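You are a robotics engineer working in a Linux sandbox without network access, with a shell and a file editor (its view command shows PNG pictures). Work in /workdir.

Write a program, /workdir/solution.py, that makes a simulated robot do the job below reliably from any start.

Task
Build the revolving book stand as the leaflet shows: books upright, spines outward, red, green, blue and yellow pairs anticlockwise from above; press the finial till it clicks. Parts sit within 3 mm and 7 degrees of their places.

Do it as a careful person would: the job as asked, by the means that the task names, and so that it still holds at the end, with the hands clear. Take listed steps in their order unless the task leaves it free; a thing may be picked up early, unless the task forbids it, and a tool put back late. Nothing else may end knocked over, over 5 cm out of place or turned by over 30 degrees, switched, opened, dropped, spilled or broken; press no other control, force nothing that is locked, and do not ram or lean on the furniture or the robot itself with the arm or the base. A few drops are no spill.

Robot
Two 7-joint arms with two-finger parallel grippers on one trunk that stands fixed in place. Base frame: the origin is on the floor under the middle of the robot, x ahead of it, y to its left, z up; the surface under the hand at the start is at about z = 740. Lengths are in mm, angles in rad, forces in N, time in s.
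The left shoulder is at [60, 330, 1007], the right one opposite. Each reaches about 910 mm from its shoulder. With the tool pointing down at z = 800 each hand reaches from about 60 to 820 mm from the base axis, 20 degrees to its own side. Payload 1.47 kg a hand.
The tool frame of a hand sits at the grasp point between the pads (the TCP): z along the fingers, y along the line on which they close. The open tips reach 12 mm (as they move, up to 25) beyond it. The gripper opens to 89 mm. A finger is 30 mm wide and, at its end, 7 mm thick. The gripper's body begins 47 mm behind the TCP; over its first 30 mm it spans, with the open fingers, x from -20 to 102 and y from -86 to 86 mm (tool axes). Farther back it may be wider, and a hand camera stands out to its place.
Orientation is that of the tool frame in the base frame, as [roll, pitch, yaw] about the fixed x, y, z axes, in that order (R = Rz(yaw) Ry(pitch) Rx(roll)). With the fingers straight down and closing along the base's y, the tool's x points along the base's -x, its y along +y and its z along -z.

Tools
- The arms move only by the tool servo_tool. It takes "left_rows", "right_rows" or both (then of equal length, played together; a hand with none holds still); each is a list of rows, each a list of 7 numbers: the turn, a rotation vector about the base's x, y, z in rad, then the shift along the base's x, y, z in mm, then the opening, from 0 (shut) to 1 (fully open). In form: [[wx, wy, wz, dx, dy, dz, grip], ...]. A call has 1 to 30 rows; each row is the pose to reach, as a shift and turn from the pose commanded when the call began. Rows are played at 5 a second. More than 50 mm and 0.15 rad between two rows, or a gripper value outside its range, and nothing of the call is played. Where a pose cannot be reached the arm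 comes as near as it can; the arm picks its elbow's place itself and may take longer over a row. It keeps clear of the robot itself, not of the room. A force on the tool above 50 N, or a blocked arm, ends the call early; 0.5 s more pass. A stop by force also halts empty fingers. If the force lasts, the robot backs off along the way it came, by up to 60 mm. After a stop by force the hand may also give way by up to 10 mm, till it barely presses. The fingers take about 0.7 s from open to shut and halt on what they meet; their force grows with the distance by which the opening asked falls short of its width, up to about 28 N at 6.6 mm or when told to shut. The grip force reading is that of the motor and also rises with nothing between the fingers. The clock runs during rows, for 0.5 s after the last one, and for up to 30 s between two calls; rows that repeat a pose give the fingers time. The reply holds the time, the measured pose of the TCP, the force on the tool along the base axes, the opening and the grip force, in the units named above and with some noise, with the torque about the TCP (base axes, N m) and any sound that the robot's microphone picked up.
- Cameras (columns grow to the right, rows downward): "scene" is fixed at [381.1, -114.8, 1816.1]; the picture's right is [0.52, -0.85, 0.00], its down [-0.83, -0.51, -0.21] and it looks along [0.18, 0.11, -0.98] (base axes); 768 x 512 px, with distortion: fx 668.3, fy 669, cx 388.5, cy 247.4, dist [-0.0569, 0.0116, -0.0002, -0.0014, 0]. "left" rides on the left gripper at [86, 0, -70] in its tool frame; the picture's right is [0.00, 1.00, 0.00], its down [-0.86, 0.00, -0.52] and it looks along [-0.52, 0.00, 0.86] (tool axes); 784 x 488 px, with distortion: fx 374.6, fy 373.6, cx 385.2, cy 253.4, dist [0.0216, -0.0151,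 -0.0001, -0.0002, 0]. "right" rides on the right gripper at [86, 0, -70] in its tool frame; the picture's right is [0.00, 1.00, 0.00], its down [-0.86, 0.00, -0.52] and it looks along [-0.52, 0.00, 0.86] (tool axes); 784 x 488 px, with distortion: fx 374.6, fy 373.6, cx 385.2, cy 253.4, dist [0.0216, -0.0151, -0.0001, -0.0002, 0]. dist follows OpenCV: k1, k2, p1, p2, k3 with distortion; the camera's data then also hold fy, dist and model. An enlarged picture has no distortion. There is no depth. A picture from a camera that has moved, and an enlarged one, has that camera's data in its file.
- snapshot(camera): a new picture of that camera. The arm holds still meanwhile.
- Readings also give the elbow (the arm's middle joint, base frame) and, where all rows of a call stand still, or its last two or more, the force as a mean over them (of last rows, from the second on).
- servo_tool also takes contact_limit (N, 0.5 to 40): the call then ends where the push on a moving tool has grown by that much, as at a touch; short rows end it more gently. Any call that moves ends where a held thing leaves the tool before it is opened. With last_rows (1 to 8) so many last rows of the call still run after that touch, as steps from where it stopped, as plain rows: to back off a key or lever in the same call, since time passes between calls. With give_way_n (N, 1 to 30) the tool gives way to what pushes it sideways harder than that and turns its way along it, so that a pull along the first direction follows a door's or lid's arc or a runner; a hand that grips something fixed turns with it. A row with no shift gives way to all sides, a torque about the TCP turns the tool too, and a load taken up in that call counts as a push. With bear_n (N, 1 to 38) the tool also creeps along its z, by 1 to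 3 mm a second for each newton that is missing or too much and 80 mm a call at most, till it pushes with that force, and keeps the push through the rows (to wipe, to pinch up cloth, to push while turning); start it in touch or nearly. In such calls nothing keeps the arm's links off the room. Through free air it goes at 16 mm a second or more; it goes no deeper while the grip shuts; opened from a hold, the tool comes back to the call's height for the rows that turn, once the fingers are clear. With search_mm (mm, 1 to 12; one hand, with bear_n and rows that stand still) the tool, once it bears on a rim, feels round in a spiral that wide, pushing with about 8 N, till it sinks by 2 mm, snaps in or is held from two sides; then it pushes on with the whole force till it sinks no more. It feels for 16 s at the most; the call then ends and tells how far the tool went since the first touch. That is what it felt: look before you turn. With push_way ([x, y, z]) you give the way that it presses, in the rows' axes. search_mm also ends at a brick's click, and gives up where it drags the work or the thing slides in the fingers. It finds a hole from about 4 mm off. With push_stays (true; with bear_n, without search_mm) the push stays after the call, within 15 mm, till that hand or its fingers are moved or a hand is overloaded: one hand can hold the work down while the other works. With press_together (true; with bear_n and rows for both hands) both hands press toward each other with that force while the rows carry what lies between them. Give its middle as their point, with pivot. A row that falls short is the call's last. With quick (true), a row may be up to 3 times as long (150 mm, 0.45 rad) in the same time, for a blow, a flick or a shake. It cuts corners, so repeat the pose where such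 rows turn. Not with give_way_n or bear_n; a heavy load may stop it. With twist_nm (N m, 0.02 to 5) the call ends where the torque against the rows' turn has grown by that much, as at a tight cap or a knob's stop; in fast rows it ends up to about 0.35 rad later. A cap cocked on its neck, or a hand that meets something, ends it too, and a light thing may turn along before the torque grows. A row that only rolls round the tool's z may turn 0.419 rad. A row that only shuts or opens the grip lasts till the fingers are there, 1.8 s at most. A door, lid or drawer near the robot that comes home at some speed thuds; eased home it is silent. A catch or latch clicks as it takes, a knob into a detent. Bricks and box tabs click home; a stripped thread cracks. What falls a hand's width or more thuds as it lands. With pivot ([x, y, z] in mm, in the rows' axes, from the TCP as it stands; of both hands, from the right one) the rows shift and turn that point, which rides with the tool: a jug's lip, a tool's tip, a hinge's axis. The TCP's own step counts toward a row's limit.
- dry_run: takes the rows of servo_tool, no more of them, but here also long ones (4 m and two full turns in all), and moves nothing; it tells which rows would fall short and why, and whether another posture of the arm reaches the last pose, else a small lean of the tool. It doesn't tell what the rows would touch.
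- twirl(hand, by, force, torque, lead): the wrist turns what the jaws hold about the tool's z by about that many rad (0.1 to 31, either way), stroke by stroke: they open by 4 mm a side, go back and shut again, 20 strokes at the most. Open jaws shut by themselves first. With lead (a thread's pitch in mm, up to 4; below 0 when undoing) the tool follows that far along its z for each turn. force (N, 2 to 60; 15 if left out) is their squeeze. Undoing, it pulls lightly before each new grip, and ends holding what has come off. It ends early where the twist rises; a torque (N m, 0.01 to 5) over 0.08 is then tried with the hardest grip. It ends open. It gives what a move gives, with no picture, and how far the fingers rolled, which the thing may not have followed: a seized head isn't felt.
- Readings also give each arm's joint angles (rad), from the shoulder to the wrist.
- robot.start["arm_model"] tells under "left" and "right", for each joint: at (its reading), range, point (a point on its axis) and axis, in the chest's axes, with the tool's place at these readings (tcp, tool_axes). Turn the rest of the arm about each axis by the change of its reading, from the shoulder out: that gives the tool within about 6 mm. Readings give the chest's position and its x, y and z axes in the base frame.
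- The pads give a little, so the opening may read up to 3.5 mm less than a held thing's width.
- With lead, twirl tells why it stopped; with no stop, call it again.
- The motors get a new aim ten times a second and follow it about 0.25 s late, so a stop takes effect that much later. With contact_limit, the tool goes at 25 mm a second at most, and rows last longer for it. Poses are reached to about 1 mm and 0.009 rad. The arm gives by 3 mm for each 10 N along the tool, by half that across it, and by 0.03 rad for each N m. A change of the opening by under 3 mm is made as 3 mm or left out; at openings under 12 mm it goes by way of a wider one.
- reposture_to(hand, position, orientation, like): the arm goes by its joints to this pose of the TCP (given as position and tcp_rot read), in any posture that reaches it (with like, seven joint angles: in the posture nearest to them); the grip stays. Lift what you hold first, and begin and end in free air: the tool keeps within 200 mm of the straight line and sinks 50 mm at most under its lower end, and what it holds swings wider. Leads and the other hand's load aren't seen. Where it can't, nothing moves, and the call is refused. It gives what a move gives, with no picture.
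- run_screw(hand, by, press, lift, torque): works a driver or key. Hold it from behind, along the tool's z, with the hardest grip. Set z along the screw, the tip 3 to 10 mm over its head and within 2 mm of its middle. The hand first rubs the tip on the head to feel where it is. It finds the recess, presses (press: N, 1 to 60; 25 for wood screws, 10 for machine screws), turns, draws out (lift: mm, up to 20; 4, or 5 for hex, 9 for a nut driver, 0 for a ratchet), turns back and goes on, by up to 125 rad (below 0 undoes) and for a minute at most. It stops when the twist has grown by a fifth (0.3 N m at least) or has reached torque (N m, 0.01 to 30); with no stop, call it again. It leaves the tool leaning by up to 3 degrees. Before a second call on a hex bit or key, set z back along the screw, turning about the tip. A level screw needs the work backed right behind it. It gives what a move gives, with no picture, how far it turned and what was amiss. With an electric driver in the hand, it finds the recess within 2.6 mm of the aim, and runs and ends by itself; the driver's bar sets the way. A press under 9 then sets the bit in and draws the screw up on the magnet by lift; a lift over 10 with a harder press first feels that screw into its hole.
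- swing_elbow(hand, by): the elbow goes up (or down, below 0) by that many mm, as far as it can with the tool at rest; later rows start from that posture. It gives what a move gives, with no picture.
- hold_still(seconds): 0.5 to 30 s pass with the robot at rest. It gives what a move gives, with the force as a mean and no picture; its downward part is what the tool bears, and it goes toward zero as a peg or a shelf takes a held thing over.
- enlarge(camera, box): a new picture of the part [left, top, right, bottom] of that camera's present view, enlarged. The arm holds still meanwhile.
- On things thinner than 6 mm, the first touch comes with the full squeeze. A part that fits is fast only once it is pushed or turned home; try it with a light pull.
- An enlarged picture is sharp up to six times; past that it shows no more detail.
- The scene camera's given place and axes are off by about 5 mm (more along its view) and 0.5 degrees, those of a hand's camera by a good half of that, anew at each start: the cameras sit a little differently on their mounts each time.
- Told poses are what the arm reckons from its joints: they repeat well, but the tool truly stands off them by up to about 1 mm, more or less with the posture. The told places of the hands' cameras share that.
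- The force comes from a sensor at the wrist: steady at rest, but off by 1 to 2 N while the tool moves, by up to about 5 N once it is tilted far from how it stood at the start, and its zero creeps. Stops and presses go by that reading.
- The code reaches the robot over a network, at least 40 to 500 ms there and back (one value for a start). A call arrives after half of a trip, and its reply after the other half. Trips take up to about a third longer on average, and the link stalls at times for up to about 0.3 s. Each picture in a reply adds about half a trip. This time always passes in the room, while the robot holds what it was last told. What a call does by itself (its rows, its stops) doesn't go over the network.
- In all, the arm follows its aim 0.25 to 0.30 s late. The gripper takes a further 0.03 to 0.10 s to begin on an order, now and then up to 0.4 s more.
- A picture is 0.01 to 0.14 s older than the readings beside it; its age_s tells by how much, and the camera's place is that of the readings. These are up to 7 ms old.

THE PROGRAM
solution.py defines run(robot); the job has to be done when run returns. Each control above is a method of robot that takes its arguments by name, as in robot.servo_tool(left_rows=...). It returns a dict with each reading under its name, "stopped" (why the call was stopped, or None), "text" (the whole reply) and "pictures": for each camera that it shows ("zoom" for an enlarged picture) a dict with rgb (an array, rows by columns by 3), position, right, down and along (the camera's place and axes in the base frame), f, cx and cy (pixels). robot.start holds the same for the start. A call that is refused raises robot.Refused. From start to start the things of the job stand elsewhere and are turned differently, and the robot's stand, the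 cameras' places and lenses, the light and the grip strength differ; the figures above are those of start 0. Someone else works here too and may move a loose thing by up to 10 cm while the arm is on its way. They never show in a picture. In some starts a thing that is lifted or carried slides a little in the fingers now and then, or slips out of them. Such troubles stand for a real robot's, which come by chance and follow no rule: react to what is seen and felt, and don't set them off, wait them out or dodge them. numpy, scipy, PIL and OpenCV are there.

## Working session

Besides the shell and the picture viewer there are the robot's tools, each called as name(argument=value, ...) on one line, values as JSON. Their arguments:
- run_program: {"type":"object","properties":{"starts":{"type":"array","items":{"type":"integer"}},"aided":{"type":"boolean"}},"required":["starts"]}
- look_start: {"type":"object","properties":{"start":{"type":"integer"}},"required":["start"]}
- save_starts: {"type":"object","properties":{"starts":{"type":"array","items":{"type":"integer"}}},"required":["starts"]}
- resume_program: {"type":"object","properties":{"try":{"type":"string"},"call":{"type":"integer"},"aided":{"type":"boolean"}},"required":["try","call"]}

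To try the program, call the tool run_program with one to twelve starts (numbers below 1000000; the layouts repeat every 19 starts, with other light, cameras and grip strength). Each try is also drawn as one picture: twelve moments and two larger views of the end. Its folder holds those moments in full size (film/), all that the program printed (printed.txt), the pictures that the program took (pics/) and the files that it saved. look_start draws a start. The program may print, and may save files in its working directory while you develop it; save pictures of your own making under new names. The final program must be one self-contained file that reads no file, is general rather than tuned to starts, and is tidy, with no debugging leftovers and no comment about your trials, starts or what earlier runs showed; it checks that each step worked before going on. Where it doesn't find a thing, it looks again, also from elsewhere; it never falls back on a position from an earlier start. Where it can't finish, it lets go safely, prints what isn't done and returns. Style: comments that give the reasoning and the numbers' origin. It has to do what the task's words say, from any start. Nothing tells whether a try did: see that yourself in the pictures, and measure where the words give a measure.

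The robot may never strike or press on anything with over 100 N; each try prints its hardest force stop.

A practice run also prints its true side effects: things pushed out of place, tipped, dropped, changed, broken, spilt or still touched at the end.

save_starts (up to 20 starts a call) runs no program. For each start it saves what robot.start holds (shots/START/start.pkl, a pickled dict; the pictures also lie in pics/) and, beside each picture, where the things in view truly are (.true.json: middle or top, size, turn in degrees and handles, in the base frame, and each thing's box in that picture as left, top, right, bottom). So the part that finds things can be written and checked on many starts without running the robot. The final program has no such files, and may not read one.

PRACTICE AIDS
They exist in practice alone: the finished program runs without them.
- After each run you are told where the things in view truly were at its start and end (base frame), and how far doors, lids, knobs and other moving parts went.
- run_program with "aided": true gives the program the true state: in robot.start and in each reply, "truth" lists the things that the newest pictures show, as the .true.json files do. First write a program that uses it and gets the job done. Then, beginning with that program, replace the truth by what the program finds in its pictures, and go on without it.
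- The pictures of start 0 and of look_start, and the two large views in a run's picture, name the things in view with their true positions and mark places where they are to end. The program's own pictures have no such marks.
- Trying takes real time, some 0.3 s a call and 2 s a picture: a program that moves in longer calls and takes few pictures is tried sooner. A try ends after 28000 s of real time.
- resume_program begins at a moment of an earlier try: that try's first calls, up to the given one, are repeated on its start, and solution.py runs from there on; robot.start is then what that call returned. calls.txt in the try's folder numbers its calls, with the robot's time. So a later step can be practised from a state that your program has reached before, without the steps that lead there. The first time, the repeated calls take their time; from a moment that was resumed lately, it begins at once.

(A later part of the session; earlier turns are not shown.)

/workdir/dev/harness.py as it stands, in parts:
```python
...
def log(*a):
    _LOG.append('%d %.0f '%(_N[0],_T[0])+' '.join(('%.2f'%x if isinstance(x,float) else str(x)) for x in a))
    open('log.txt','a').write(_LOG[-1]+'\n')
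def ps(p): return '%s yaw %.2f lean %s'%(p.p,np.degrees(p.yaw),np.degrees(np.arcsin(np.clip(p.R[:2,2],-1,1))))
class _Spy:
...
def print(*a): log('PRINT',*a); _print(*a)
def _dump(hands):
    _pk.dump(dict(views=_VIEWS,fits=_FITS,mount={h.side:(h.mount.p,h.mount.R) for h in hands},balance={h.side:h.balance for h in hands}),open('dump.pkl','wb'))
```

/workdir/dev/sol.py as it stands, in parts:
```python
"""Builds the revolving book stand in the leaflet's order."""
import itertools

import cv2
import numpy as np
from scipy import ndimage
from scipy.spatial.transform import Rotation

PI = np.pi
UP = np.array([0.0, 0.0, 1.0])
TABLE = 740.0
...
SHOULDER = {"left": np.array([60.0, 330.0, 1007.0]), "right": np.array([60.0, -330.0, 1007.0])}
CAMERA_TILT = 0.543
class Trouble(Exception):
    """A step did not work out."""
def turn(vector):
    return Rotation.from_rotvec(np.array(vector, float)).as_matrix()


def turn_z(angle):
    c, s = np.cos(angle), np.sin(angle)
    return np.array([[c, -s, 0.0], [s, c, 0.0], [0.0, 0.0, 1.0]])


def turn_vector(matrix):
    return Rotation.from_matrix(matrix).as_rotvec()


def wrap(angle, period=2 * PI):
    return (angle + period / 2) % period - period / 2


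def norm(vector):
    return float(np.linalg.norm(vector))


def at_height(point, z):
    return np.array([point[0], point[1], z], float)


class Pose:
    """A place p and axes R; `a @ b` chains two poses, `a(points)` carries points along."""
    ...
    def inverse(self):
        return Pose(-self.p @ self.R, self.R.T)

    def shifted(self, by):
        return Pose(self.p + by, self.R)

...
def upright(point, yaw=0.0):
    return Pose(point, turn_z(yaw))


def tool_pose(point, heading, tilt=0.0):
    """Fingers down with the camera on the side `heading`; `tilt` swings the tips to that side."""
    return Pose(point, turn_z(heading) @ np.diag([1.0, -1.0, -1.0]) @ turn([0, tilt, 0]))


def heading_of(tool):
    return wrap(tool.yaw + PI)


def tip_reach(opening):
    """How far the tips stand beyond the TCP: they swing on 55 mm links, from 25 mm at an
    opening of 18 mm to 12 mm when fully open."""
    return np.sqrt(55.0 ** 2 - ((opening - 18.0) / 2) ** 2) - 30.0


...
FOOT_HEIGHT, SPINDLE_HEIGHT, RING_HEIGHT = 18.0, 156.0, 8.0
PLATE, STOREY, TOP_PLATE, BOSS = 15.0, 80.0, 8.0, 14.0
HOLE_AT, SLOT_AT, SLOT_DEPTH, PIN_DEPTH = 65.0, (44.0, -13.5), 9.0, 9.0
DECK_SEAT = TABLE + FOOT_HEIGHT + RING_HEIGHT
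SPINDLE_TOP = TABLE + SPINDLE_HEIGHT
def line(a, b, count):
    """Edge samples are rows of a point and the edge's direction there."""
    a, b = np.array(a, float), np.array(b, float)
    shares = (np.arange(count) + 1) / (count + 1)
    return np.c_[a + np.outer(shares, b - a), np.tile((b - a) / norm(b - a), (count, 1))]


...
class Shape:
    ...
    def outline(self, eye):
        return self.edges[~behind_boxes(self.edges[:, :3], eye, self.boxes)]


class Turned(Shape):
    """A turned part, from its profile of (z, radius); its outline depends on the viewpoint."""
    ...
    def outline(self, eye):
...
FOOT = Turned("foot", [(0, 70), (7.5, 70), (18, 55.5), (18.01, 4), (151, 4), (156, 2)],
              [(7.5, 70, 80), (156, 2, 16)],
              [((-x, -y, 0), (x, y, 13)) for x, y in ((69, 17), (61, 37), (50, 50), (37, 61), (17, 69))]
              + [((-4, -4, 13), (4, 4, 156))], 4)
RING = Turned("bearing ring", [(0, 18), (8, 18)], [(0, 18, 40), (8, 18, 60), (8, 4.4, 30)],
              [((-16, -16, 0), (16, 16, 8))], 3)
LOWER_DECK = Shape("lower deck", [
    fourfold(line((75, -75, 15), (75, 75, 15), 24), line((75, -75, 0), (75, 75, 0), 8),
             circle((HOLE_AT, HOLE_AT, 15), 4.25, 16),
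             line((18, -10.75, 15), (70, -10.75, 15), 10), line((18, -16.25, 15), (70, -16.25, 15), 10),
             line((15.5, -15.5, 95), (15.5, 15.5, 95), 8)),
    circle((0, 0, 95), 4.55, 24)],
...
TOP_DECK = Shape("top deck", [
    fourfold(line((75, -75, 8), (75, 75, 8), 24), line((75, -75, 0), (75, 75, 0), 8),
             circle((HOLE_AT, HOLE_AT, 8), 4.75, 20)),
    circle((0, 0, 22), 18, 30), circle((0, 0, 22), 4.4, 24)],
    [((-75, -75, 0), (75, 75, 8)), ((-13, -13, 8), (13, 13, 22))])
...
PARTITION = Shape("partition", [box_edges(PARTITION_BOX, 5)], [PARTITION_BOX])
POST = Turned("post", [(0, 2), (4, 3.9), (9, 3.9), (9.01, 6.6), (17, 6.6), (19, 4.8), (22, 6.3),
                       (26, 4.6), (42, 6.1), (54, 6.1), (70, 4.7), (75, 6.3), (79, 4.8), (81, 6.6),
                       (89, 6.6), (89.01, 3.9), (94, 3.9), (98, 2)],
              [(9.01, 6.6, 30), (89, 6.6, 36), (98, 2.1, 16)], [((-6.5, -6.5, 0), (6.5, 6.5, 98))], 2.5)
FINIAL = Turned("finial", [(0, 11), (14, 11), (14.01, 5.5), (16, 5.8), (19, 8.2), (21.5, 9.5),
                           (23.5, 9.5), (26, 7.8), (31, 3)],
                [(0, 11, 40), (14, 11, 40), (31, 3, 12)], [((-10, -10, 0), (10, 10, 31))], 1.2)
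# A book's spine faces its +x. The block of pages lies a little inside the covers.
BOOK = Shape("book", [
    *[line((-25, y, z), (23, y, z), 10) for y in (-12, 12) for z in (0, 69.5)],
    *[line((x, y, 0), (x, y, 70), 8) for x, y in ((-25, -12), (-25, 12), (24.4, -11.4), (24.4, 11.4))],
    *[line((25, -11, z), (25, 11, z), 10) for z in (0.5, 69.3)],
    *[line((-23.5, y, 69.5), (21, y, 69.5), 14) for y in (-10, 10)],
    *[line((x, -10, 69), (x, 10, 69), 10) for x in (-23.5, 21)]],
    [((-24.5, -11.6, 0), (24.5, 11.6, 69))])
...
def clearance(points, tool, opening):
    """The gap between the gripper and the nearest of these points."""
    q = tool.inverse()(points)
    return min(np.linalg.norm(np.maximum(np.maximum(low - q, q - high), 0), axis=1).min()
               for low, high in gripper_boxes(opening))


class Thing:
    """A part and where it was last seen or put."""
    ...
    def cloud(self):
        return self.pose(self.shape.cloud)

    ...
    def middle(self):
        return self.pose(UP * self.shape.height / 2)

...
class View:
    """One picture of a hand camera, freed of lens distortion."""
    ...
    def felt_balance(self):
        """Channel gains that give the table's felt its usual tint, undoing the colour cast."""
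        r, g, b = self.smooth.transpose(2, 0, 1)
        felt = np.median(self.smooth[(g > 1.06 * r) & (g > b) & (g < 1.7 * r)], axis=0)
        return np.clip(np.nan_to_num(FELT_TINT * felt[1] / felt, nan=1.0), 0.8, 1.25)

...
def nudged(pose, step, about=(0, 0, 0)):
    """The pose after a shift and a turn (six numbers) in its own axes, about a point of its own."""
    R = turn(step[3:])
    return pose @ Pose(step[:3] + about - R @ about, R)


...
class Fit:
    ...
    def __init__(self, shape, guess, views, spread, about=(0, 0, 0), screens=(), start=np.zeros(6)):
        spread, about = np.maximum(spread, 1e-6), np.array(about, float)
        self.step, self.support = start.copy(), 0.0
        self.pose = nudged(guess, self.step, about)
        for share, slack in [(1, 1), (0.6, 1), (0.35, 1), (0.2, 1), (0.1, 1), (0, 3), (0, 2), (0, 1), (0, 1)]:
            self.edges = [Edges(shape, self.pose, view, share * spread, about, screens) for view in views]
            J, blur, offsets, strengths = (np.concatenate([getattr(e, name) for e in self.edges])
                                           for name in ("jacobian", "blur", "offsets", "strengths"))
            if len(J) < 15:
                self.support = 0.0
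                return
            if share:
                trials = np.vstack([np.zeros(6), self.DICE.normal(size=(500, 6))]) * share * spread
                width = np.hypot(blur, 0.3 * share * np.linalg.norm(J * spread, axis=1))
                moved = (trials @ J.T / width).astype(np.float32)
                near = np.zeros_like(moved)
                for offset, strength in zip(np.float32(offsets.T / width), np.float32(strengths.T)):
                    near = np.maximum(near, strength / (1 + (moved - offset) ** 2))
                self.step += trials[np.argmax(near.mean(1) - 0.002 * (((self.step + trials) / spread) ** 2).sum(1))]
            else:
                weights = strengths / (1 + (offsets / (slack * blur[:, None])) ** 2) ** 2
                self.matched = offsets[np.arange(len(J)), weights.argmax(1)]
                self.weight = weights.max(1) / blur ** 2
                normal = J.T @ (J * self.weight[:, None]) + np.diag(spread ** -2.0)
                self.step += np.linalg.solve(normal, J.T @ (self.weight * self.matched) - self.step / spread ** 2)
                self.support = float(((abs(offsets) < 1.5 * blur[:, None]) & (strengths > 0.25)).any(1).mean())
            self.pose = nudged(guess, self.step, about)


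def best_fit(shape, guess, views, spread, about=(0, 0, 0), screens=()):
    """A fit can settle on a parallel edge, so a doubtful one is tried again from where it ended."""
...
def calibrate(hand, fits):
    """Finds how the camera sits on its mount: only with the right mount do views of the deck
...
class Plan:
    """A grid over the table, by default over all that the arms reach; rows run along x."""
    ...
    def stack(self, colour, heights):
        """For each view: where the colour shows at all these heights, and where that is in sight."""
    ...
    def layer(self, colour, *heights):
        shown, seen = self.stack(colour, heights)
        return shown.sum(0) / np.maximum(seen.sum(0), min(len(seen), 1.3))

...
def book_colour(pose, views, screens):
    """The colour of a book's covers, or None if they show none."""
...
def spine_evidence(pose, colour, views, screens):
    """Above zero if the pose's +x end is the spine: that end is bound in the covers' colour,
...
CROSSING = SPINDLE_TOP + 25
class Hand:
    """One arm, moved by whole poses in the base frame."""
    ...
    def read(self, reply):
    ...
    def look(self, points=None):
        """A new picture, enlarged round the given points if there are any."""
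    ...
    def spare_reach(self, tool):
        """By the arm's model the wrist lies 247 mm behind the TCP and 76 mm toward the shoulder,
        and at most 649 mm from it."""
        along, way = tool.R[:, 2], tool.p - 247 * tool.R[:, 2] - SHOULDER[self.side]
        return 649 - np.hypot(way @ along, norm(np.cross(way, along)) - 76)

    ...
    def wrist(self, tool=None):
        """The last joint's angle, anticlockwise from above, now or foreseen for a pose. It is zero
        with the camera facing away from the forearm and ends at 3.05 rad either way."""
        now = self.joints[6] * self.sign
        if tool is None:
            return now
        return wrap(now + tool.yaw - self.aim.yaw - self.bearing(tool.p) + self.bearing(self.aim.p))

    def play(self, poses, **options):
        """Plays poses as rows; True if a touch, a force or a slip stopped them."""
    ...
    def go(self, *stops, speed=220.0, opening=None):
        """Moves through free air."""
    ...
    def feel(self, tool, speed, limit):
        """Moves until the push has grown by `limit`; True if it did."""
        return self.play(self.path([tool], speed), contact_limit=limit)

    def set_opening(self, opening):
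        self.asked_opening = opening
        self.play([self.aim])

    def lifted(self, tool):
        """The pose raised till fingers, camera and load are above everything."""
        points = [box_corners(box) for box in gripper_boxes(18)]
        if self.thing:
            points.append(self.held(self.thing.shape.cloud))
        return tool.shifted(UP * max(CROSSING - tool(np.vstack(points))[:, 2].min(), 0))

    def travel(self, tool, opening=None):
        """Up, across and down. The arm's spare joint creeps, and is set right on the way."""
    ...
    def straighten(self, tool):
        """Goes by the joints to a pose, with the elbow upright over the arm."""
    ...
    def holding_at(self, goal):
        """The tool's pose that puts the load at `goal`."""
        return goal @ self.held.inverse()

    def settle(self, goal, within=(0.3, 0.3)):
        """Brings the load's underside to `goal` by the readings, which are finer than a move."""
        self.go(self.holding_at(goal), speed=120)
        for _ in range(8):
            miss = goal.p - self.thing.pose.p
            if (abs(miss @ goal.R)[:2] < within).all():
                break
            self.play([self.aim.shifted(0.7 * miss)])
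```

```bash
cd /workdir; python3 - <<'P'
s=open('src/12_shapes.py').read()
a=s.index('FINIAL = '); b=s.index("# A book's spine")
s=s[:a]+'''FINIAL = Turned("finial", [(0, 11), (13, 11), (15.5, 5.8), (21, 9.7), (24, 9.9), (31, 4)],
                [(0, 11, 40), (0, 4.2, 20), (13, 11, 40), (31, 4, 12)], [((-10, -10, 0), (10, 10, 31))], 1.2)
'''+s[b:]
s=s.replace('''    *[line((-23.5, y, 69.5), (21, y, 69.5), 14) for y in (-10, 10)],
    *[line((x, -10, 69), (x, 10, 69), 10) for x in (-23.5, 21)]],''','''    *[line((-23.8, y, 69.5), (21.4, y, 69.5), 14) for y in (-10, 10)],
    *[line((x, -10, 69), (x, 10, 69), 10) for x in (-23.8, 21.4)]],''')
open('src/12_shapes.py','w').write(s)
s=open('src/16_find.py').read()
s+='''

def lying_finial(middle, yaw):
    """The finial on its side, where it tips 0.12 rad onto its bulb; `middle` is on the surface."""
    return upright(middle, yaw) @ Pose([-13, 0, 11], turn([0, PI / 2 + 0.12, 0]))


def bare_felt(plan):
    """For each cell, how far it is to anything but bare felt."""
    felt = np.uint8(cv2.medianBlur(plan.stack("felt", [TABLE])[0].max(0), 5) > 0.5)
    return cv2.distanceTransform(np.pad(felt[1:-1, 1:-1], 1), cv2.DIST_L2, 5) * plan.CELL


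def leaflet_cloud(plan):
    """The leaflet's board: a wide sheet of paper that rises at about 55 degrees from its near edge."""
    paper = np.uint8(plan.layer("white", TABLE) + plan.layer("pale", TABLE) > 0.5)
    paper = cv2.morphologyEx(paper, cv2.MORPH_OPEN, np.ones((7, 7), np.uint8))
    labels, _ = ndimage.label(paper)
    board = np.isin(labels, [k + 1 for k, (_, columns) in enumerate(ndimage.find_objects(labels))
                             if (columns.stop - columns.start) * plan.CELL > 280])
    edge = [plan.place((board[:, j].argmax(), j)) for j in range(0, plan.shape[1], 6) if board[:, j].any()]
    return np.array([(x + 0.62 * rise, y, TABLE + rise) for x, y in edge for rise in range(0, 290, 10)]).reshape(-1, 3)
'''
open('src/16_find.py','w').write(s)
s=open('src/20_hand.py').read()
a=s.index('    def settle(')
s=s[:a]+'''    def settle(self, goal, within=0.6):
        """Brings the load's underside to `goal`. The joints move in steps worth up to 1 mm, while
        the readings are good to 0.1 mm, so the aim is nudged till a step falls near enough."""
        self.go(self.holding_at(goal), speed=120)
        for _ in range(4):
            miss = at_height(goal.p - self.thing.pose.p, 0)
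            if norm(miss) < within:
                break
            self.play([self.aim.shifted(0.5 * miss)])

    def lower(self, z, limit=4.0):
        """Lowers the load till it rests; True if that is at the height `z`. Stops come 0.3 s late,
        so the first and last millimetres, where a touch is likely, go slowly."""
        for stop, speed, push in ((max(self.thing.pose.p[2] - 9, z + 4), 7, limit), (z + 4, 25, 2 * limit),
                                  (z - 4, 7, limit)):
            way = self.thing.pose.p[2] - stop
            if way > 1 and self.feel(self.aim.shifted(-UP * way), speed, push):
                break
        return self.thing.pose.p[2] < z + 1.5

    def release(self, opening):
        self.set_opening(opening)
        self.thing = self.held = None
'''
open('src/20_hand.py','w').write(s)
P
cat > src/30_bench.py <<'P'
# ---------------------------------------------------------------------------------------------
# The workbench: what stands where, and taking things up.
# ---------------------------------------------------------------------------------------------

# Where the TCP goes (x, y, heading) for the pictures that cover each arm's half of the table.
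LOOKOUTS = {"left": [(330, 290, -0.4), (400, 20, 0.3), (580, 130, 0.0), (520, 330, -1.5)],
            "right": [(330, -480, 0.4), (330, -200, -0.3), (600, -250, 0.0), (530, -520, 1.5)]}
FINDERS = {"left": {FOOT: find_foot, LOWER_DECK: find_lower_deck, TOP_DECK: find_top_deck, RING: find_ring,
                    PARTITION: find_partitions, FINIAL: find_finial},
           "right": {BOOK: find_books, POST: find_posts}}
IN_KIT = {FOOT: 1, RING: 1, LOWER_DECK: 1, PARTITION: 4, POST: 4, BOOK: 8, TOP_DECK: 1, FINIAL: 1}
WIDTH = {FOOT: 8, RING: 36, LOWER_DECK: 31, PARTITION: 5, POST: 13, BOOK: 24, TOP_DECK: 36, FINIAL: 22}
OPENING = {FOOT: 30, RING: 46, LOWER_DECK: 48, PARTITION: 17, POST: 28, BOOK: 33, TOP_DECK: 50, FINIAL: 31}
# How high above a standing part's underside the fingertips end.
TIPS_AT = {FOOT: 105, RING: 1.2, LOWER_DECK: 70, PARTITION: 63, POST: 70, BOOK: 52, TOP_DECK: 9.5, FINIAL: 2}


def on_surface(thing, shift, rise, yaw):
    """The spread of a fit for a thing that rests on something level."""
    if not thing.stands:
        return [rise, shift, shift, yaw, 0.03, 0]
    return [shift, shift, rise, 0.004, 0.004, 0 if isinstance(thing.shape, Turned) else yaw]


def grasp_at(thing, heading, along=0.0, tips_at=None):
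    """Fingers straight down on a thing; `heading` counts from the thing's own x."""
    tips_at = TIPS_AT[thing.shape] if tips_at is None else tips_at
    floor = thing.pose.p[2] if thing.stands else thing.pose.p[2] - WIDTH[thing.shape] / 2
    return upright(at_height(thing.middle, floor), thing.pose.yaw) @ tool_pose(
        [along, 0, tips_at + tip_reach(WIDTH[thing.shape])], heading)


def plain_grasps(thing):
    ways = 4 if thing.shape in (LOWER_DECK, TOP_DECK) else 24 if thing.stands and isinstance(thing.shape, Turned) else 2
    return [grasp_at(thing, 2 * PI * k / ways) for k in range(ways)]


class Bench:
    def __init__(self, robot):
        self.left, self.right = Hand(robot, "left"), Hand(robot, "right")
        self.loose, self.built = [], []
        self.overviews = {"left": [], "right": []}
        self.board = np.zeros((0, 3))
        self.working = None

    def use(self, hand):
        """Only one arm works at a time; the other waits at its own side of the table."""
        if self.working not in (None, hand):
            self.park(self.working)
        self.working = hand

    def park(self, hand):
        hand.travel(tool_pose([300, 480 * hand.sign, 1060], 0.0))

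    def survey(self, hand, attempt=0):
        """Looks over an arm's half of the table, on later attempts from other places."""
        self.use(hand)
        aside = turn_z(2.4 * attempt)[:, 1] * 50 * (attempt > 0)
        views = []
        for x, y, heading in LOOKOUTS[hand.side]:
            lookout = tool_pose(aside + [x, y, 1070], heading, CAMERA_TILT)
            if not views and not self.overviews[hand.side]:
                hand.straighten(lookout)
            hand.travel(lookout, opening=0)
            views.append(hand.look())
        hand.balance = np.median([view.felt_balance() for view in views], axis=0)
        self.overviews[hand.side] = views
        self.take_stock(hand)

    def take_stock(self, hand):
        """Lists the loose things in an arm's overviews: places that fit by colour, then by outline."""
        views, finders = self.overviews[hand.side], FINDERS[hand.side]
        self.loose = [thing for thing in self.loose if thing.shape not in finders]
        for shape, finder in finders.items():
            missing = IN_KIT[shape] - sum(thing.shape is shape for thing in self.built)
            rated = []
            for pose in finder(Plan(views)) if missing else []:
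                if not self.taken(pose.p):
                    thing = Thing(shape, pose)
                    rated.append((self.recognise(thing, views, 3), thing))
            for support, thing in sorted(rated, key=lambda pair: -pair[0])[:missing]:
                if support > 0.4:
                    self.loose.append(thing)
        for book in self.loose_ones(BOOK) if BOOK in finders else []:
            self.read_book(book, views)
        self.board = leaflet_cloud(Plan(self.overviews["left"] + self.overviews["right"]))

    def taken(self, point):
        return any(np.linalg.norm((thing.cloud - point)[:, :2], axis=1).min() < 8 for thing in self.others())

    def loose_ones(self, shape, colour=None):
        return [thing for thing in self.loose if thing.shape is shape and colour in (None, thing.colour)]

    def others(self, *things):
        return [other for other in self.loose + self.built if other not in things]

    def obstacles(self, *ignored):
        return np.vstack([thing.cloud for thing in self.others(*ignored)] + [self.board, np.zeros((1, 3))])

    def fit(self, thing, views, spread, guess=None):
        near = [other for other in self.others(thing) if norm(other.middle - thing.middle) < 170]
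        return best_fit(thing.shape, guess or thing.pose, views, spread, UP * thing.shape.height / 2, near)

    def recognise(self, thing, views, doubt):
        """Fits a thing that is known to within `doubt` mm; a finial may lie any way round."""
        guesses = [thing.pose]
        if thing.shape is FINIAL:
            floor = at_height(thing.middle, thing.pose.p[2] - 11 * (not thing.stands))
            guesses = [upright(floor)] + [lying_finial(floor, k * PI / 3) for k in range(6)]
        yaw = 0.35 if thing.shape is FINIAL else 0.015 * doubt
        fit = max((self.fit(thing, views, on_surface(Thing(thing.shape, guess), doubt, 3, yaw), guess)
                   for guess in guesses), key=lambda fit: fit.support)
        thing.pose = fit.pose
        return fit.support

    def read_book(self, book, views):
        book.colour = book_colour(book.pose, views, self.others())
        if book.colour and spine_evidence(book.pose, book.colour, views, self.others()) < 0:
            book.pose = book.pose @ upright([-2.4, 0, 0], PI)

    def calibrate_on(self, hand, deck):
        """Looks at the lower deck from four sides and from one step back."""
        self.use(hand)
        bearing, height = hand.bearing(deck.pose.p), max(deck.pose.p[2] + 190, CROSSING + 25)
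        fits = []
        for heading, back in ((-2.2, 0), (-0.7, 0), (0, 100), (0.8, 0), (2.3, 0)):
            place = at_height(deck.pose.p, height + back / 4) - back * turn_z(bearing)[:, 0]
            hand.travel(tool_pose(place, bearing + heading), opening=OPENING[LOWER_DECK])
            fits.append(self.fit(deck, [hand.look()], [5, 5, 4, 0.01, 0.01, 0.04]))
            if fits[-1].support < 0.65:
                raise Trouble("the lower deck is not where it was seen")
            deck.pose = fits[-1].pose
        deck.pose, misfit = calibrate(hand, fits)
        if misfit > 0.7:
            hand.mount = Pose()
            raise Trouble("the views of the lower deck disagree")

    def best_grasp(self, hand, thing, grasps):
        """The grasp with the most room round the gripper that the arm makes with ease, and that room."""
        points = self.obstacles(thing)
        points = points[np.linalg.norm(points - thing.middle, axis=1).argsort()[:12000]]

        def room(tool):
            return min(clearance(points, tool, OPENING[thing.shape]), hand.spare_reach(tool) - 4,
                       50 * (2.95 - abs(hand.wrist(tool))))

        tool = max(grasps(thing), key=lambda tool: min(room(tool), 12) - abs(hand.wrist(tool))
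                   - 1.2 * abs(hand.wrist(tool) - hand.wrist()))
        return tool, room(tool)

    def sight(self, hand, thing, grasps):
        """Looks closely from beside and then from just above the grasp, which gives the thing's
        height as well. The second look comes last, as things may be moved while the arm travels."""
        tool, _ = self.best_grasp(hand, thing, grasps)
        top = thing.cloud[:, 2].max() + 25
        if norm((thing.middle - self.spindle)[:2]) < 120:
            top = max(top, SPINDLE_TOP - 45)
        aside = tool.R[:, 1] * 45 * np.sign(tool.R[:, 1] @ (SHOULDER[hand.side] - tool.p))
        hand.travel(Pose(at_height(tool.p + aside, max(top + 55, 900)), tool.R), opening=OPENING[thing.shape])
        views = [hand.look(np.vstack([thing.cloud + 6, thing.cloud - 6]))]
        if self.recognise(thing, views, 3) < 0.45:
            raise Trouble(f"the {thing} is not where it was seen")
        if thing.shape is BOOK:
            colour = thing.colour
            self.read_book(thing, views)
            if thing.colour != colour:
                raise Trouble(f"the book that was taken for {colour} is not")
        tool, _ = self.best_grasp(hand, thing, grasps)
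        hand.go(Pose(at_height(tool.p, hand.aim.p[2]), tool.R), Pose(at_height(tool.p, top + 20), tool.R))
        views.append(hand.look(thing.cloud))
        fit = self.fit(thing, views, on_surface(thing, 1.5, 2, 0.03))
        if min(fit.supports) < 0.45:
            raise Trouble(f"the {thing} is not where it was seen")
        thing.pose = fit.pose

    def pick(self, hand, thing, grasps=plain_grasps):
        self.use(hand)
        self.sight(hand, thing, grasps)
        tool, room = self.best_grasp(hand, thing, grasps)
        if room <= 0:
            raise Trouble(f"there is no room for the fingers round the {thing}")
        hand.go(Pose(at_height(tool.p, hand.aim.p[2] - 12), tool.R))
        hand.feel(tool, 25, 5)
        if hand.pose.p[2] > tool.p[2] + 2.5:
            raise Trouble(f"the fingers met something on their way to the {thing}")
        hand.set_opening(0)
        if abs(hand.opening - WIDTH[thing.shape]) > 3.5:
            hand.set_opening(OPENING[thing.shape])
            raise Trouble(f"the fingers missed the {thing}")
        # The pads centre the thing and square it to the line on which they close.
        askew = wrap(hand.pose.yaw - thing.pose.yaw, PI / 2 if thing.shape is LOWER_DECK else PI)
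        hand.held = hand.pose.inverse() @ Pose(thing.pose.p, turn_z(askew) @ thing.pose.R)
        hand.held.p[1] = 0
        hand.thing, thing.home = thing, thing.pose
        hand.go(hand.aim.shifted(UP * 25), speed=60)

    def see_load(self, hand):
        """Measures how the load sits in the fingers, since it may have slid."""
        thing = hand.thing
        views, pinch = [hand.look(thing.cloud)], hand.held.inverse()([0, 0, 15])
        to_own = abs(hand.held.R.T)
        firm, slid = (best_fit(thing.shape, thing.pose, views, np.r_[to_own @ shift, to_own @ swing], pinch)
                      for shift, swing in (([0.3, 0.5, 0.4], [0.005] * 3), ([3, 0.5, 4], [0.008, 0.07, 0.008])))
        fit = slid if slid.support > firm.support + 0.06 else firm
        if fit.support < 0.45:
            raise Trouble(f"the {thing} does not sit in the fingers as it should")
        thing.pose, hand.held = fit.pose, hand.pose.inverse() @ fit.pose

    def set_down(self, hand, goal):
        hand.travel(hand.holding_at(goal.shifted(UP * 25)))
        self.see_load(hand)
        hand.settle(goal.shifted(UP * 14))
        hand.lower(goal.p[2])
        hand.release(OPENING[hand.thing.shape])
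        hand.go(hand.lifted(hand.aim))

    def spots(self):
        """Places on the table 6 mm apart, and how much bare felt there is round each."""
        plan = Plan(self.overviews["left"] + self.overviews["right"])
        bare = bare_felt(plan)[::4, ::4]
        cells = np.argwhere(bare >= 0)
        return np.c_[plan.place(4 * cells), np.full(len(cells), TABLE)], bare.ravel()

    @property
    def spindle(self):
        return next((thing.pose.p for thing in self.others() if thing.shape is FOOT), np.zeros(3))
P
cat > src/40_job.py <<'P'
# ---------------------------------------------------------------------------------------------
# The leaflet's steps.
# ---------------------------------------------------------------------------------------------

# Places on the lower deck's +x side; the other three sides are the same, turned. The books'
# places come from fitting the leaflet's drawings: spines flush with the partition's end.
PARTITION_SEAT = upright([*SLOT_AT, PLATE - SLOT_DEPTH])
POST_SEAT = upright([HOLE_AT, HOLE_AT, PLATE - PIN_DEPTH])
BOOK_SEATS = [upright([44.8, 7.7, PLATE]), upright([44.8, 39.6, PLATE])]
PAIRS = ("red", "green", "blue", "yellow")
# The ribbed fingers do not fit between book and partition. So a book is held 17 mm toward its
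# spine, set down 23 mm too far out (its middle still 7 mm inside the deck's edge) and pushed in.
BOOK_GRIP, BOOK_OUT, PUSH_TILT = 17.0, 23.0, 0.14
FINIAL_TILT = 0.38


def on_side(side, seat):
    return upright([0, 0, 0], side * PI / 2) @ seat


def book_grasps(book):
    return [grasp_at(book, heading, BOOK_GRIP) for heading in (0, PI)]


def finial_grasps(finial):
    """A lying finial is taken with its bulb toward the camera, so that swinging the camera up
    stands it upright; starting from a backward tilt keeps the gripper clear of the top deck."""
    if finial.stands:
        return plain_grasps(finial)
    tool = tool_pose(finial.pose([0, 0, 7]), finial.pose.yaw, -FINIAL_TILT) @ Pose([6, 0, -22])
    return [tool]


def distances(points, others):
    return cKDTree(others[:, :2]).query(points[:, :2])[0]


class Job(Bench):
    def __init__(self, robot):
        super().__init__(robot)
        self.foot = self.deck = None

    def steps(self):
        left, right = self.left, self.right
        yield "looking the kit over", left, self.look_over
        yield "the foot", left, self.site_foot
        yield "the bearing ring", left, self.fit_ring
        yield "making room", left, self.make_room
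        yield "the lower deck", left, self.fit_lower_deck
        for side in range(4):
            yield f"partition {side + 1}", left, partial(self.fit_partition, side)
        yield "setting up the right camera", right, self.set_up_right
        for side in range(4):
            yield f"post {side + 1}", right, partial(self.fit_post, side)
        for side, colour in enumerate(PAIRS):
            for number, seat in enumerate(BOOK_SEATS):
                # Side 2 faces the robot, as the red pair faces the reader in the leaflet.
                yield f"{colour} book {number + 1}", right, partial(self.fit_book, colour, on_side(side + 2, seat))
        yield "the top deck", left, self.fit_top_deck
        yield "the finial", left, self.fit_finial
        yield "pressing the finial", left, self.press_finial

    def attempt(self, name, hand, step):
        """Does a step; after any trouble it frees the hand, looks afresh and tries again."""
        for attempt in range(1, 5):
            try:
                if attempt > 1:
                    self.free(hand)
                    self.survey(hand, attempt - 2)
                self.use(hand)
                return step()
            except Trouble as trouble:
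                print(f"{name}, attempt {attempt}: {trouble}")
        raise Trouble(f"gave up on {name}")

    def free(self, hand):
        if hand.thing and hand.opening > WIDTH[hand.thing.shape] - 4:
            self.set_down(hand, hand.thing.home)
        hand.thing = None

    def wanted(self, shape, colour=None):
        found = self.loose_ones(shape, colour)
        if not found:
            raise Trouble(f"no {Thing(shape, None, colour)} is in sight")
        return min(found, key=lambda thing: norm(thing.pose.p - self.spindle))

    def build_in(self, thing, seat=None):
        self.loose.remove(thing)
        self.built.append(thing)
        thing.seat = seat

    def look_over(self):
        if not self.overviews["right"]:
            self.survey(self.right)
            self.survey(self.left)
        self.calibrate_on(self.left, self.wanted(LOWER_DECK))
        self.take_stock(self.left)

    def site_foot(self):
        """The foot stays where it is if both arms reach all round it and nothing tall is near;
        else it goes to the nearest bare spot where that holds."""
        foot = self.wanted(FOOT)
        places, bare = self.spots(foot)
        places = np.vstack([foot.pose.p, places[bare > 76]])
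        tall = self.obstacles(foot)
        lack = (np.maximum(135 - distances(places, tall[tall[:, 2] > DECK_SEAT + 8]), 0)
                + np.maximum(distances(places, SHOULDER["left"][None]) - 610, 0)
                + np.maximum(distances(places, SHOULDER["right"][None]) - 560, 0))
        best = np.argmin(lack + 0.02 * distances(places, places[:1]) + 3 * (np.arange(len(places)) > 0))
        if best:
            self.pick(self.left, foot)
            self.set_down(self.left, upright(places[best], foot.pose.yaw))
        self.foot = foot
        self.build_in(foot)

    def see_foot(self, hand, over):
        """Finds the spindle from two sides, from the height `over` and with the load held clear of it."""
        views = []
        for aside in (-1, 1):
            hand.travel(over.shifted(over.R[:, 1] * aside * (115 if hand.thing.shape is LOWER_DECK else 60)))
            views.append(hand.look(self.foot.cloud))
        fit = self.fit(self.foot, views, [2.5, 2.5, 0.7, 0, 0, 0], upright(at_height(self.foot.pose.p, TABLE)))
        if min(fit.supports) < 0.45:
            raise Trouble("the foot is not where it was")
        self.foot.pose = fit.pose

    def thread(self, hand, yaw, z):
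        """Lowers the load over the spindle to the height z; the spindle's tip is a 2 mm lead-in."""
        for nudge in ((0, 0, 0), (1, 0, 0), (-1, 0, 0)):
            hand.go(hand.holding_at(upright(at_height(self.spindle, SPINDLE_TOP + 18), yaw)))
            self.see_load(hand)
            hand.settle(upright(at_height(self.spindle + hand.aim.R @ nudge, SPINDLE_TOP + 2.5), yaw))
            if hand.lower(z, 5):
                return
        raise Trouble(f"the {hand.thing} does not go down the spindle")

    def check(self, hand, thing, goal):
        """Looks whether a part that has been let go sits within 3 mm of its place."""
        fit = self.fit(thing, [hand.look(thing.cloud)], [1, 1, 1, 0.02, 0.02, 0.02], goal)
        if fit.support < 0.45 or norm(fit.pose.p - goal.p) > 3:
            raise Trouble(f"the {thing} does not sit in its place")
        thing.pose = fit.pose

    def fit_ring(self):
        hand, ring = self.left, self.wanted(RING)
        self.pick(hand, ring)
        self.see_foot(hand, hand.holding_at(upright(at_height(self.spindle, CROSSING + 25), ring.pose.yaw)))
        # The spindle nears the palm 68 mm down; from there the ring slides the rest by itself.
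        self.thread(hand, ring.pose.yaw, SPINDLE_TOP - 66)
        hand.release(OPENING[RING])
        hand.go(hand.lifted(hand.aim))
        ring.pose = upright(at_height(self.spindle, TABLE + FOOT_HEIGHT))
        self.check(hand, ring, ring.pose)
        self.build_in(ring)

    def make_room(self):
        """The finished stand would bar the gripper from a finial that lies close by."""
        finial = self.wanted(FINIAL)
        if norm((finial.middle - self.spindle)[:2]) < 175:
            self.set_aside(self.left, finial)

    def set_aside(self, hand, thing, grasps=plain_grasps):
        """Moves a thing to a roomy spot, turned so that it is easy to take up from there."""
        places, bare = self.spots()
        tall = self.obstacles(thing)
        away = distances(places, SHOULDER[hand.side][None])
        lack = (3 * np.maximum(45 - bare, 0) + np.maximum(200 - distances(places, self.spindle[None]), 0)
                + np.maximum(90 - distances(places, tall[tall[:, 2] > DECK_SEAT + 8]), 0)
                + np.maximum(abs(away - 470) - 160, 0))
        place = places[np.argmin(lack + 0.02 * distances(places, thing.middle[None]))]
        self.pick(hand, thing, grasps)
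        yaw = hand.bearing(place) + PI / 2 * hand.sign
        self.set_down(hand, upright(place, yaw) if thing.stands else lying_finial(place, yaw))

    def fit_lower_deck(self):
        hand, deck = self.left, self.wanted(LOWER_DECK)
        self.pick(hand, deck)
        self.see_foot(hand, hand.holding_at(upright(at_height(self.spindle, CROSSING), 0.0)))
        self.thread(hand, 0.0, DECK_SEAT)
        hand.release(OPENING[LOWER_DECK])
        hand.go(hand.lifted(hand.aim))
        self.check(hand, deck, upright(at_height(self.spindle, DECK_SEAT)))
        self.deck = deck
        self.build_in(deck)

    def see_deck(self, hand):
        """The deck turns freely on its ring, so it is measured afresh for every part."""
        view = hand.look(self.deck.cloud)
        fit = self.fit(self.deck, [view], [0.8, 0.8, 0.5, 0.004, 0.004, 0.04])
        if fit.support < 0.6:
            fit = max((self.fit(self.deck, [view], [4, 4, 0.5, 0.004, 0.004, 0.08], self.deck.pose @ upright([0, 0, 0], yaw))
                       for yaw in np.arange(-0.7, 0.71, 0.14)), key=lambda fit: fit.support)
        if fit.support < 0.5:
            raise Trouble("the stand is not where it was")
        self.move_deck(fit.pose)
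        return view

    def move_deck(self, pose):
        self.deck.pose = pose
        for thing in self.built:
            if thing.seat:
                thing.pose = pose @ thing.seat

    def easiest(self, hand, seats):
        """Of like seats the one that puts the camera outside the stand without straining the wrist."""
        def strain(seat):
            tool = hand.holding_at(self.deck.pose @ seat)
            outward = at_height(self.deck.pose.R @ seat.p, 0)
            return 20 * max(abs(hand.wrist(tool)) - 2.65, 0) - tool.R[:, 0] @ outward / norm(outward)
        return min(seats, key=strain)

    def plug(self, hand, thing, seats, within):
        """Sets a partition or post into its 9 mm deep socket. Sliding it about would only turn the
        deck along, so after a miss it is lifted and tried again a little to one side."""
        self.pick(hand, thing)
        seat = self.easiest(hand, seats)
        hand.travel(hand.lifted(hand.holding_at(self.deck.pose @ seat)))
        self.see_deck(hand)
        for count in range(12):
            if count % 3 == 0:
                hand.go(hand.holding_at(self.deck.pose @ seat.shifted(UP * 26 + 0.1 * at_height(seat.p, 0))))
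                self.see_load(hand)
                self.see_deck(hand)
            goal = self.deck.pose @ seat
            hand.settle(goal.shifted(UP * 11 + 0.3 * np.sqrt(count) * turn_z(2.4 * count)[:, 0]), within)
            if hand.lower(goal.p[2]):
                break
            hand.go(hand.aim.shifted(UP * (goal.p[2] + 12 - thing.pose.p[2])))
        else:
            raise Trouble(f"the {thing} does not go into the deck")
        hand.release(OPENING[thing.shape])
        hand.go(hand.lifted(hand.aim))
        self.check(hand, thing, goal)
        self.build_in(thing, seat)

    def fit_partition(self, side):
        seats = [on_side(side, PARTITION_SEAT) @ upright([0, 0, 0], yaw) for yaw in (0, PI)]
        self.plug(self.left, self.wanted(PARTITION), seats, 0.35)

    def set_up_right(self):
        self.calibrate_on(self.right, self.deck)
        self.survey(self.right)

    def fit_post(self, side):
        seats = [on_side(side, POST_SEAT) @ upright([0, 0, 0], k * PI / 8) for k in range(16)]
        self.plug(self.right, self.wanted(POST), seats, 0.6)

    def fit_book(self, colour, seat):
        hand = self.right
        self.wanted(BOOK, colour)
        book = max(self.loose_ones(BOOK, colour), key=lambda book: self.best_grasp(hand, book, book_grasps)[1])
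        if self.best_grasp(hand, book, book_grasps)[1] < 2:
            self.set_aside(hand, book, lambda book: [grasp_at(book, heading, 0, 63.5) for heading in (0, PI)])
        self.pick(hand, book, book_grasps)
        out = seat @ Pose([BOOK_OUT, 0, 0])
        hand.travel(hand.lifted(hand.holding_at(self.deck.pose @ out)))
        self.see_load(hand)
        self.see_deck(hand)
        goal = self.deck.pose @ out
        hand.settle(goal.shifted(UP * 92), 1.0)
        if not hand.lower(goal.p[2], 3):
            raise Trouble(f"the {book} does not go down onto the deck")
        hand.release(OPENING[BOOK] - 3)
        hand.go(hand.aim.shifted(goal.R[:, 0] * 8 + UP * 22), speed=60)
        self.push_book(hand, book, seat)
        self.build_in(book, self.deck.pose.inverse() @ book.pose)

    def see_book(self, hand, book, seat):
        """How a book on the deck stands against its seat."""
        was = self.deck.pose.inverse() @ book.pose
        view = self.see_deck(hand)
        fit = self.fit(book, [view], [2, 1.5, 0.2, 0.004, 0.004, 0.04], self.deck.pose @ upright(at_height(was.p, PLATE), was.yaw))
        if fit.support < 0.45:
            raise Trouble(f"the {book} does not stand on the deck")
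        book.pose = fit.pose
        return (self.deck.pose @ seat).inverse() @ book.pose

    def push_book(self, hand, book, seat):
        """Pushes a book home by its spine, 14 mm above the deck so that it cannot tip. The sides
        of the two fingertips, a little apart, keep it square."""
        opening = 12.0
        tips = tool_pose([25, 0, 14], 0.0, -PUSH_TILT) @ Pose([15, 0, -tip_reach(opening)])
        hand.travel(hand.lifted(self.deck.pose @ seat @ tips), opening=opening)
        for _ in range(3):
            off = self.see_book(hand, book, seat)
            if norm(off.p) < 1.5 and abs(off.yaw) < 0.07:
                return
            goal = self.deck.pose @ seat
            start = goal @ Pose([off.p[0] + 5, off.p[1], 0]) @ tips
            hand.go(hand.lifted(start), start)
            hand.feel(goal @ tips, 15, 6)
            book.pose = goal
            hand.go(goal @ Pose([8, 0, 0]) @ tips, speed=60)
            hand.go(hand.lifted(hand.aim))
        raise Trouble(f"the {book} does not go to its place")

    def fit_top_deck(self):
        hand, top = self.left, self.wanted(TOP_DECK)
        hand.travel(tool_pose(at_height(self.spindle, CROSSING + 40), hand.bearing(self.spindle)))
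        self.see_deck(hand)
        self.pick(hand, top)
        yaw = top.pose.yaw + wrap(self.deck.pose.yaw - top.pose.yaw, PI / 2)
        hand.travel(hand.holding_at(upright(at_height(self.spindle, CROSSING), yaw)))
        self.thread(hand, yaw, DECK_SEAT + PLATE + STOREY)
        hand.release(OPENING[TOP_DECK])
        hand.go(hand.lifted(hand.aim).shifted(UP * 30))
        self.check(hand, top, upright(at_height(self.spindle, DECK_SEAT + PLATE + STOREY), yaw))
        self.build_in(top)

    def fit_finial(self):
        hand, finial = self.left, self.wanted(FINIAL)
        if self.best_grasp(hand, finial, finial_grasps)[1] < 4:
            self.set_aside(hand, finial)
        self.pick(hand, finial, finial_grasps)
        yaw = hand.bearing(self.spindle) + finial.pose.yaw - heading_of(hand.pose)
        hand.go(hand.lifted(hand.aim))
        hand.travel(hand.lifted(hand.holding_at(upright(at_height(self.spindle, CROSSING), yaw))))
        self.thread(hand, yaw, SPINDLE_TOP - 4)
        hand.release(50)
        hand.go(hand.lifted(hand.aim))
        self.build_in(finial)

    def press_finial(self):
        hand = self.left
        over = tool_pose(at_height(self.spindle, SPINDLE_TOP + 90), hand.bearing(self.spindle))
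        hand.go(Pose(over.p, hand.aim.R), over)
        self.check(hand, self.built[-1], self.built[-1].pose)
        hand.go(over.shifted(-UP * 30), opening=0)
        hand.feel(over.shifted(-UP * 50), 7, 4)
        for push in (15, 26, 38):
            hand.play([hand.aim] * 8, bear_n=push)
            print(hand.reply["text"])
        hand.go(over)
        self.park(hand)


def run(robot):
    job = Job(robot)
    for name, hand, step in job.steps():
        job.attempt(name, hand, step)
P
python3 - <<'P'
s=open('src/10_base.py').read()
s=s.replace('import itertools\n','import itertools\nfrom functools import partial\n').replace('from scipy.spatial.transform','from scipy.spatial import cKDTree\nfrom scipy.spatial.transform')
open('src/10_base.py','w').write(s)
s=open('src/14_view.py').read()
s=s.replace('''        self.step, self.support = start.copy(), 0.0
''','''        self.step, self.support, self.supports = start.copy(), 0.0, [0.0]
''').replace('''                self.support = 0.0
                return''','''                return''').replace('''                self.support = float(((abs(offsets) < 1.5 * blur[:, None]) & (strengths > 0.25)).any(1).mean())
            self.pose = nudged(guess, self.step, about)
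''','''            self.pose = nudged(guess, self.step, about)
        met = [((abs(e.offsets) < 1.5 * e.blur[:, None]) & (e.strengths > 0.25)).any(1) for e in self.edges]
        self.support, self.supports = float(np.concatenate(met).mean()), [m.sum() / max(len(m), 1) for m in met]
''')
open('src/14_view.py','w').write(s)
s=open('src/16_find.py').read()
s=s.replace('''def bare_felt(plan):
    """For each cell, how far it is to anything but bare felt."""
    felt = np.uint8(cv2.medianBlur(plan.stack("felt", [TABLE])[0].max(0), 5) > 0.5)
''','''def bare_felt(plan, foot=None):
    """For each cell, how far it is to anything but bare felt, were the foot taken away."""
    felt = np.uint8(cv2.medianBlur(plan.stack("felt", [TABLE])[0].max(0), 5) > 0.5)
    if foot:
        felt[np.linalg.norm(plan.place(np.dstack(np.indices(plan.shape))) - foot.pose.p[:2], axis=2) < 75] = 1
''')
open('src/16_find.py','w').write(s)
s=open('src/30_bench.py').read()
s=s.replace('def spots(self):','def spots(self, foot=None):').replace('bare_felt(plan)[','bare_felt(plan, foot)[')
open('src/30_bench.py','w').write(s)
P
cat > dev/drive.py <<'P'
import io as _io, zlib as _zl
_SH={s.name:s for s in (FOOT,RING,LOWER_DECK,TOP_DECK,PARTITION,POST,FINIAL,BOOK)}
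class _P(_pk.Pickler):
    def persistent_id(s,o):
        if isinstance(o,Shape): return o.name
        if isinstance(o,_Spy): return 'robot'
def _vget(s):
    d=dict(s.__dict__); d.pop('smooth'); d.pop('masks',None); d['rgb']=cv2.imencode('.jpg',s.rgb,[1,95])[1]; return d
def _vset(s,d):
    s.__dict__.update(d); s.rgb=cv2.imdecode(d['rgb'],1); s.smooth=cv2.GaussianBlur(s.rgb.astype(np.float32),(0,0),0.9); s.masks={}
View.__getstate__=_vget; View.__setstate__=_vset
import sys as _sys, types as _ty
_m=_ty.ModuleType('_ck'); _sys.modules['_ck']=_m
for _c in (Job,Hand,View,Pose,Thing): _c.__module__='_ck'; setattr(_m,_c.__name__,_c)
def _wrap(cls,name,show):
    f=getattr(cls,name)
    def g(s,*a,**k):
        r=f(s,*a,**k); log(name.upper(),*show(s,r,*a)); return r
    setattr(cls,name,g)
_wrap(Bench,'take_stock',lambda s,r,*a:[len(s.board),'; '.join('%s %s %.0f'%(t,t.pose.p.round(),np.degrees(t.pose.yaw)) for t in s.loose if t.shape in FINDERS[a[0].side])])
_wrap(Bench,'calibrate_on',lambda s,r,h,d:[h.mount.p,np.degrees(turn_vector(h.mount.R))])
_wrap(Bench,'see_load',lambda s,r,h:[h.thing,ps(h.held)])
_wrap(Hand,'lower',lambda s,r,*a:[s.thing,r,s.thing.pose.p,float(a[0])])
_wrap(Hand,'settle',lambda s,r,*a:[ps(a[0].inverse()@s.thing.pose)])
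_wrap(Job,'see_book',lambda s,r,*a:[ps(r)])
_att=Job.attempt
def _attempt(s,name,hand,step):
    if name==_STOP: raise SystemExit
    log('STEP',name)
    b=_io.BytesIO(); _P(b).dump((s,name,_N[0])); open('ck_%d.pkl'%_N[0],'wb').write(b.getvalue())
    return _att(s,name,hand,step)
Job.attempt=_attempt
def run(robot):
    robot=_Spy(robot)
    if _CK:
        class U(_pk.Unpickler):
            def persistent_load(s,i): return robot if i=='robot' else _SH[i]
        import base64
        job,first,_N[0]=U(_io.BytesIO(base64.b64decode(_CK))).load()
    else: job,first=Job(robot),None
    try:
        steps=list(job.steps()); k=[n for n,_,_ in steps].index(first) if first else 0
        if hasattr(job,'work'): job.work(steps[k:])
        else:
            for st in steps[k:]: job.attempt(*st)
    except SystemExit: pass
    except Exception: print(_tb.format_exc()[-700:])
    _dump([job.left,job.right])
P
cat > dev/go.sh <<'P'
#!/bin/bash
# go.sh [stop step name] [checkpoint file] : builds the logging version
cd /workdir; python3 - "$@" <<'Q'
import sys,base64
a=sys.argv[1:]+['','']
open('dev/_cfg.py','w').write('_STOP=%r\n_CK=%r\n'%(a[0],base64.b64encode(open(a[1],'rb').read()).decode() if a[1] else ''))
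Q
dev/mk.sh dev/_cfg.py dev/harness.py dev/drive.py
P
cat > dev/lg.sh <<'P'
#!/bin/bash
# lg.sh RUN [from call] [to call] [egrep pattern]
awk -v a=${2:-0} -v b=${3:-99999} '$1>=a&&$1<=b' /workdir/runs/$1/log.txt | grep -E -- "${4:-.}" | sed 's/  */ /g; s/\[ /[/g; s/ \]/]/g; s/the force on the tool changed by as much.*/TOUCH/; s/(.contact_limit., /CL/' | cut -c1-${W:-200}
P
chmod +x dev/*.sh; dev/go.sh; python3 -m pyflakes dev/sol.py 2>&1 | head
```

```text
python3.13: No module named pyflakes
```

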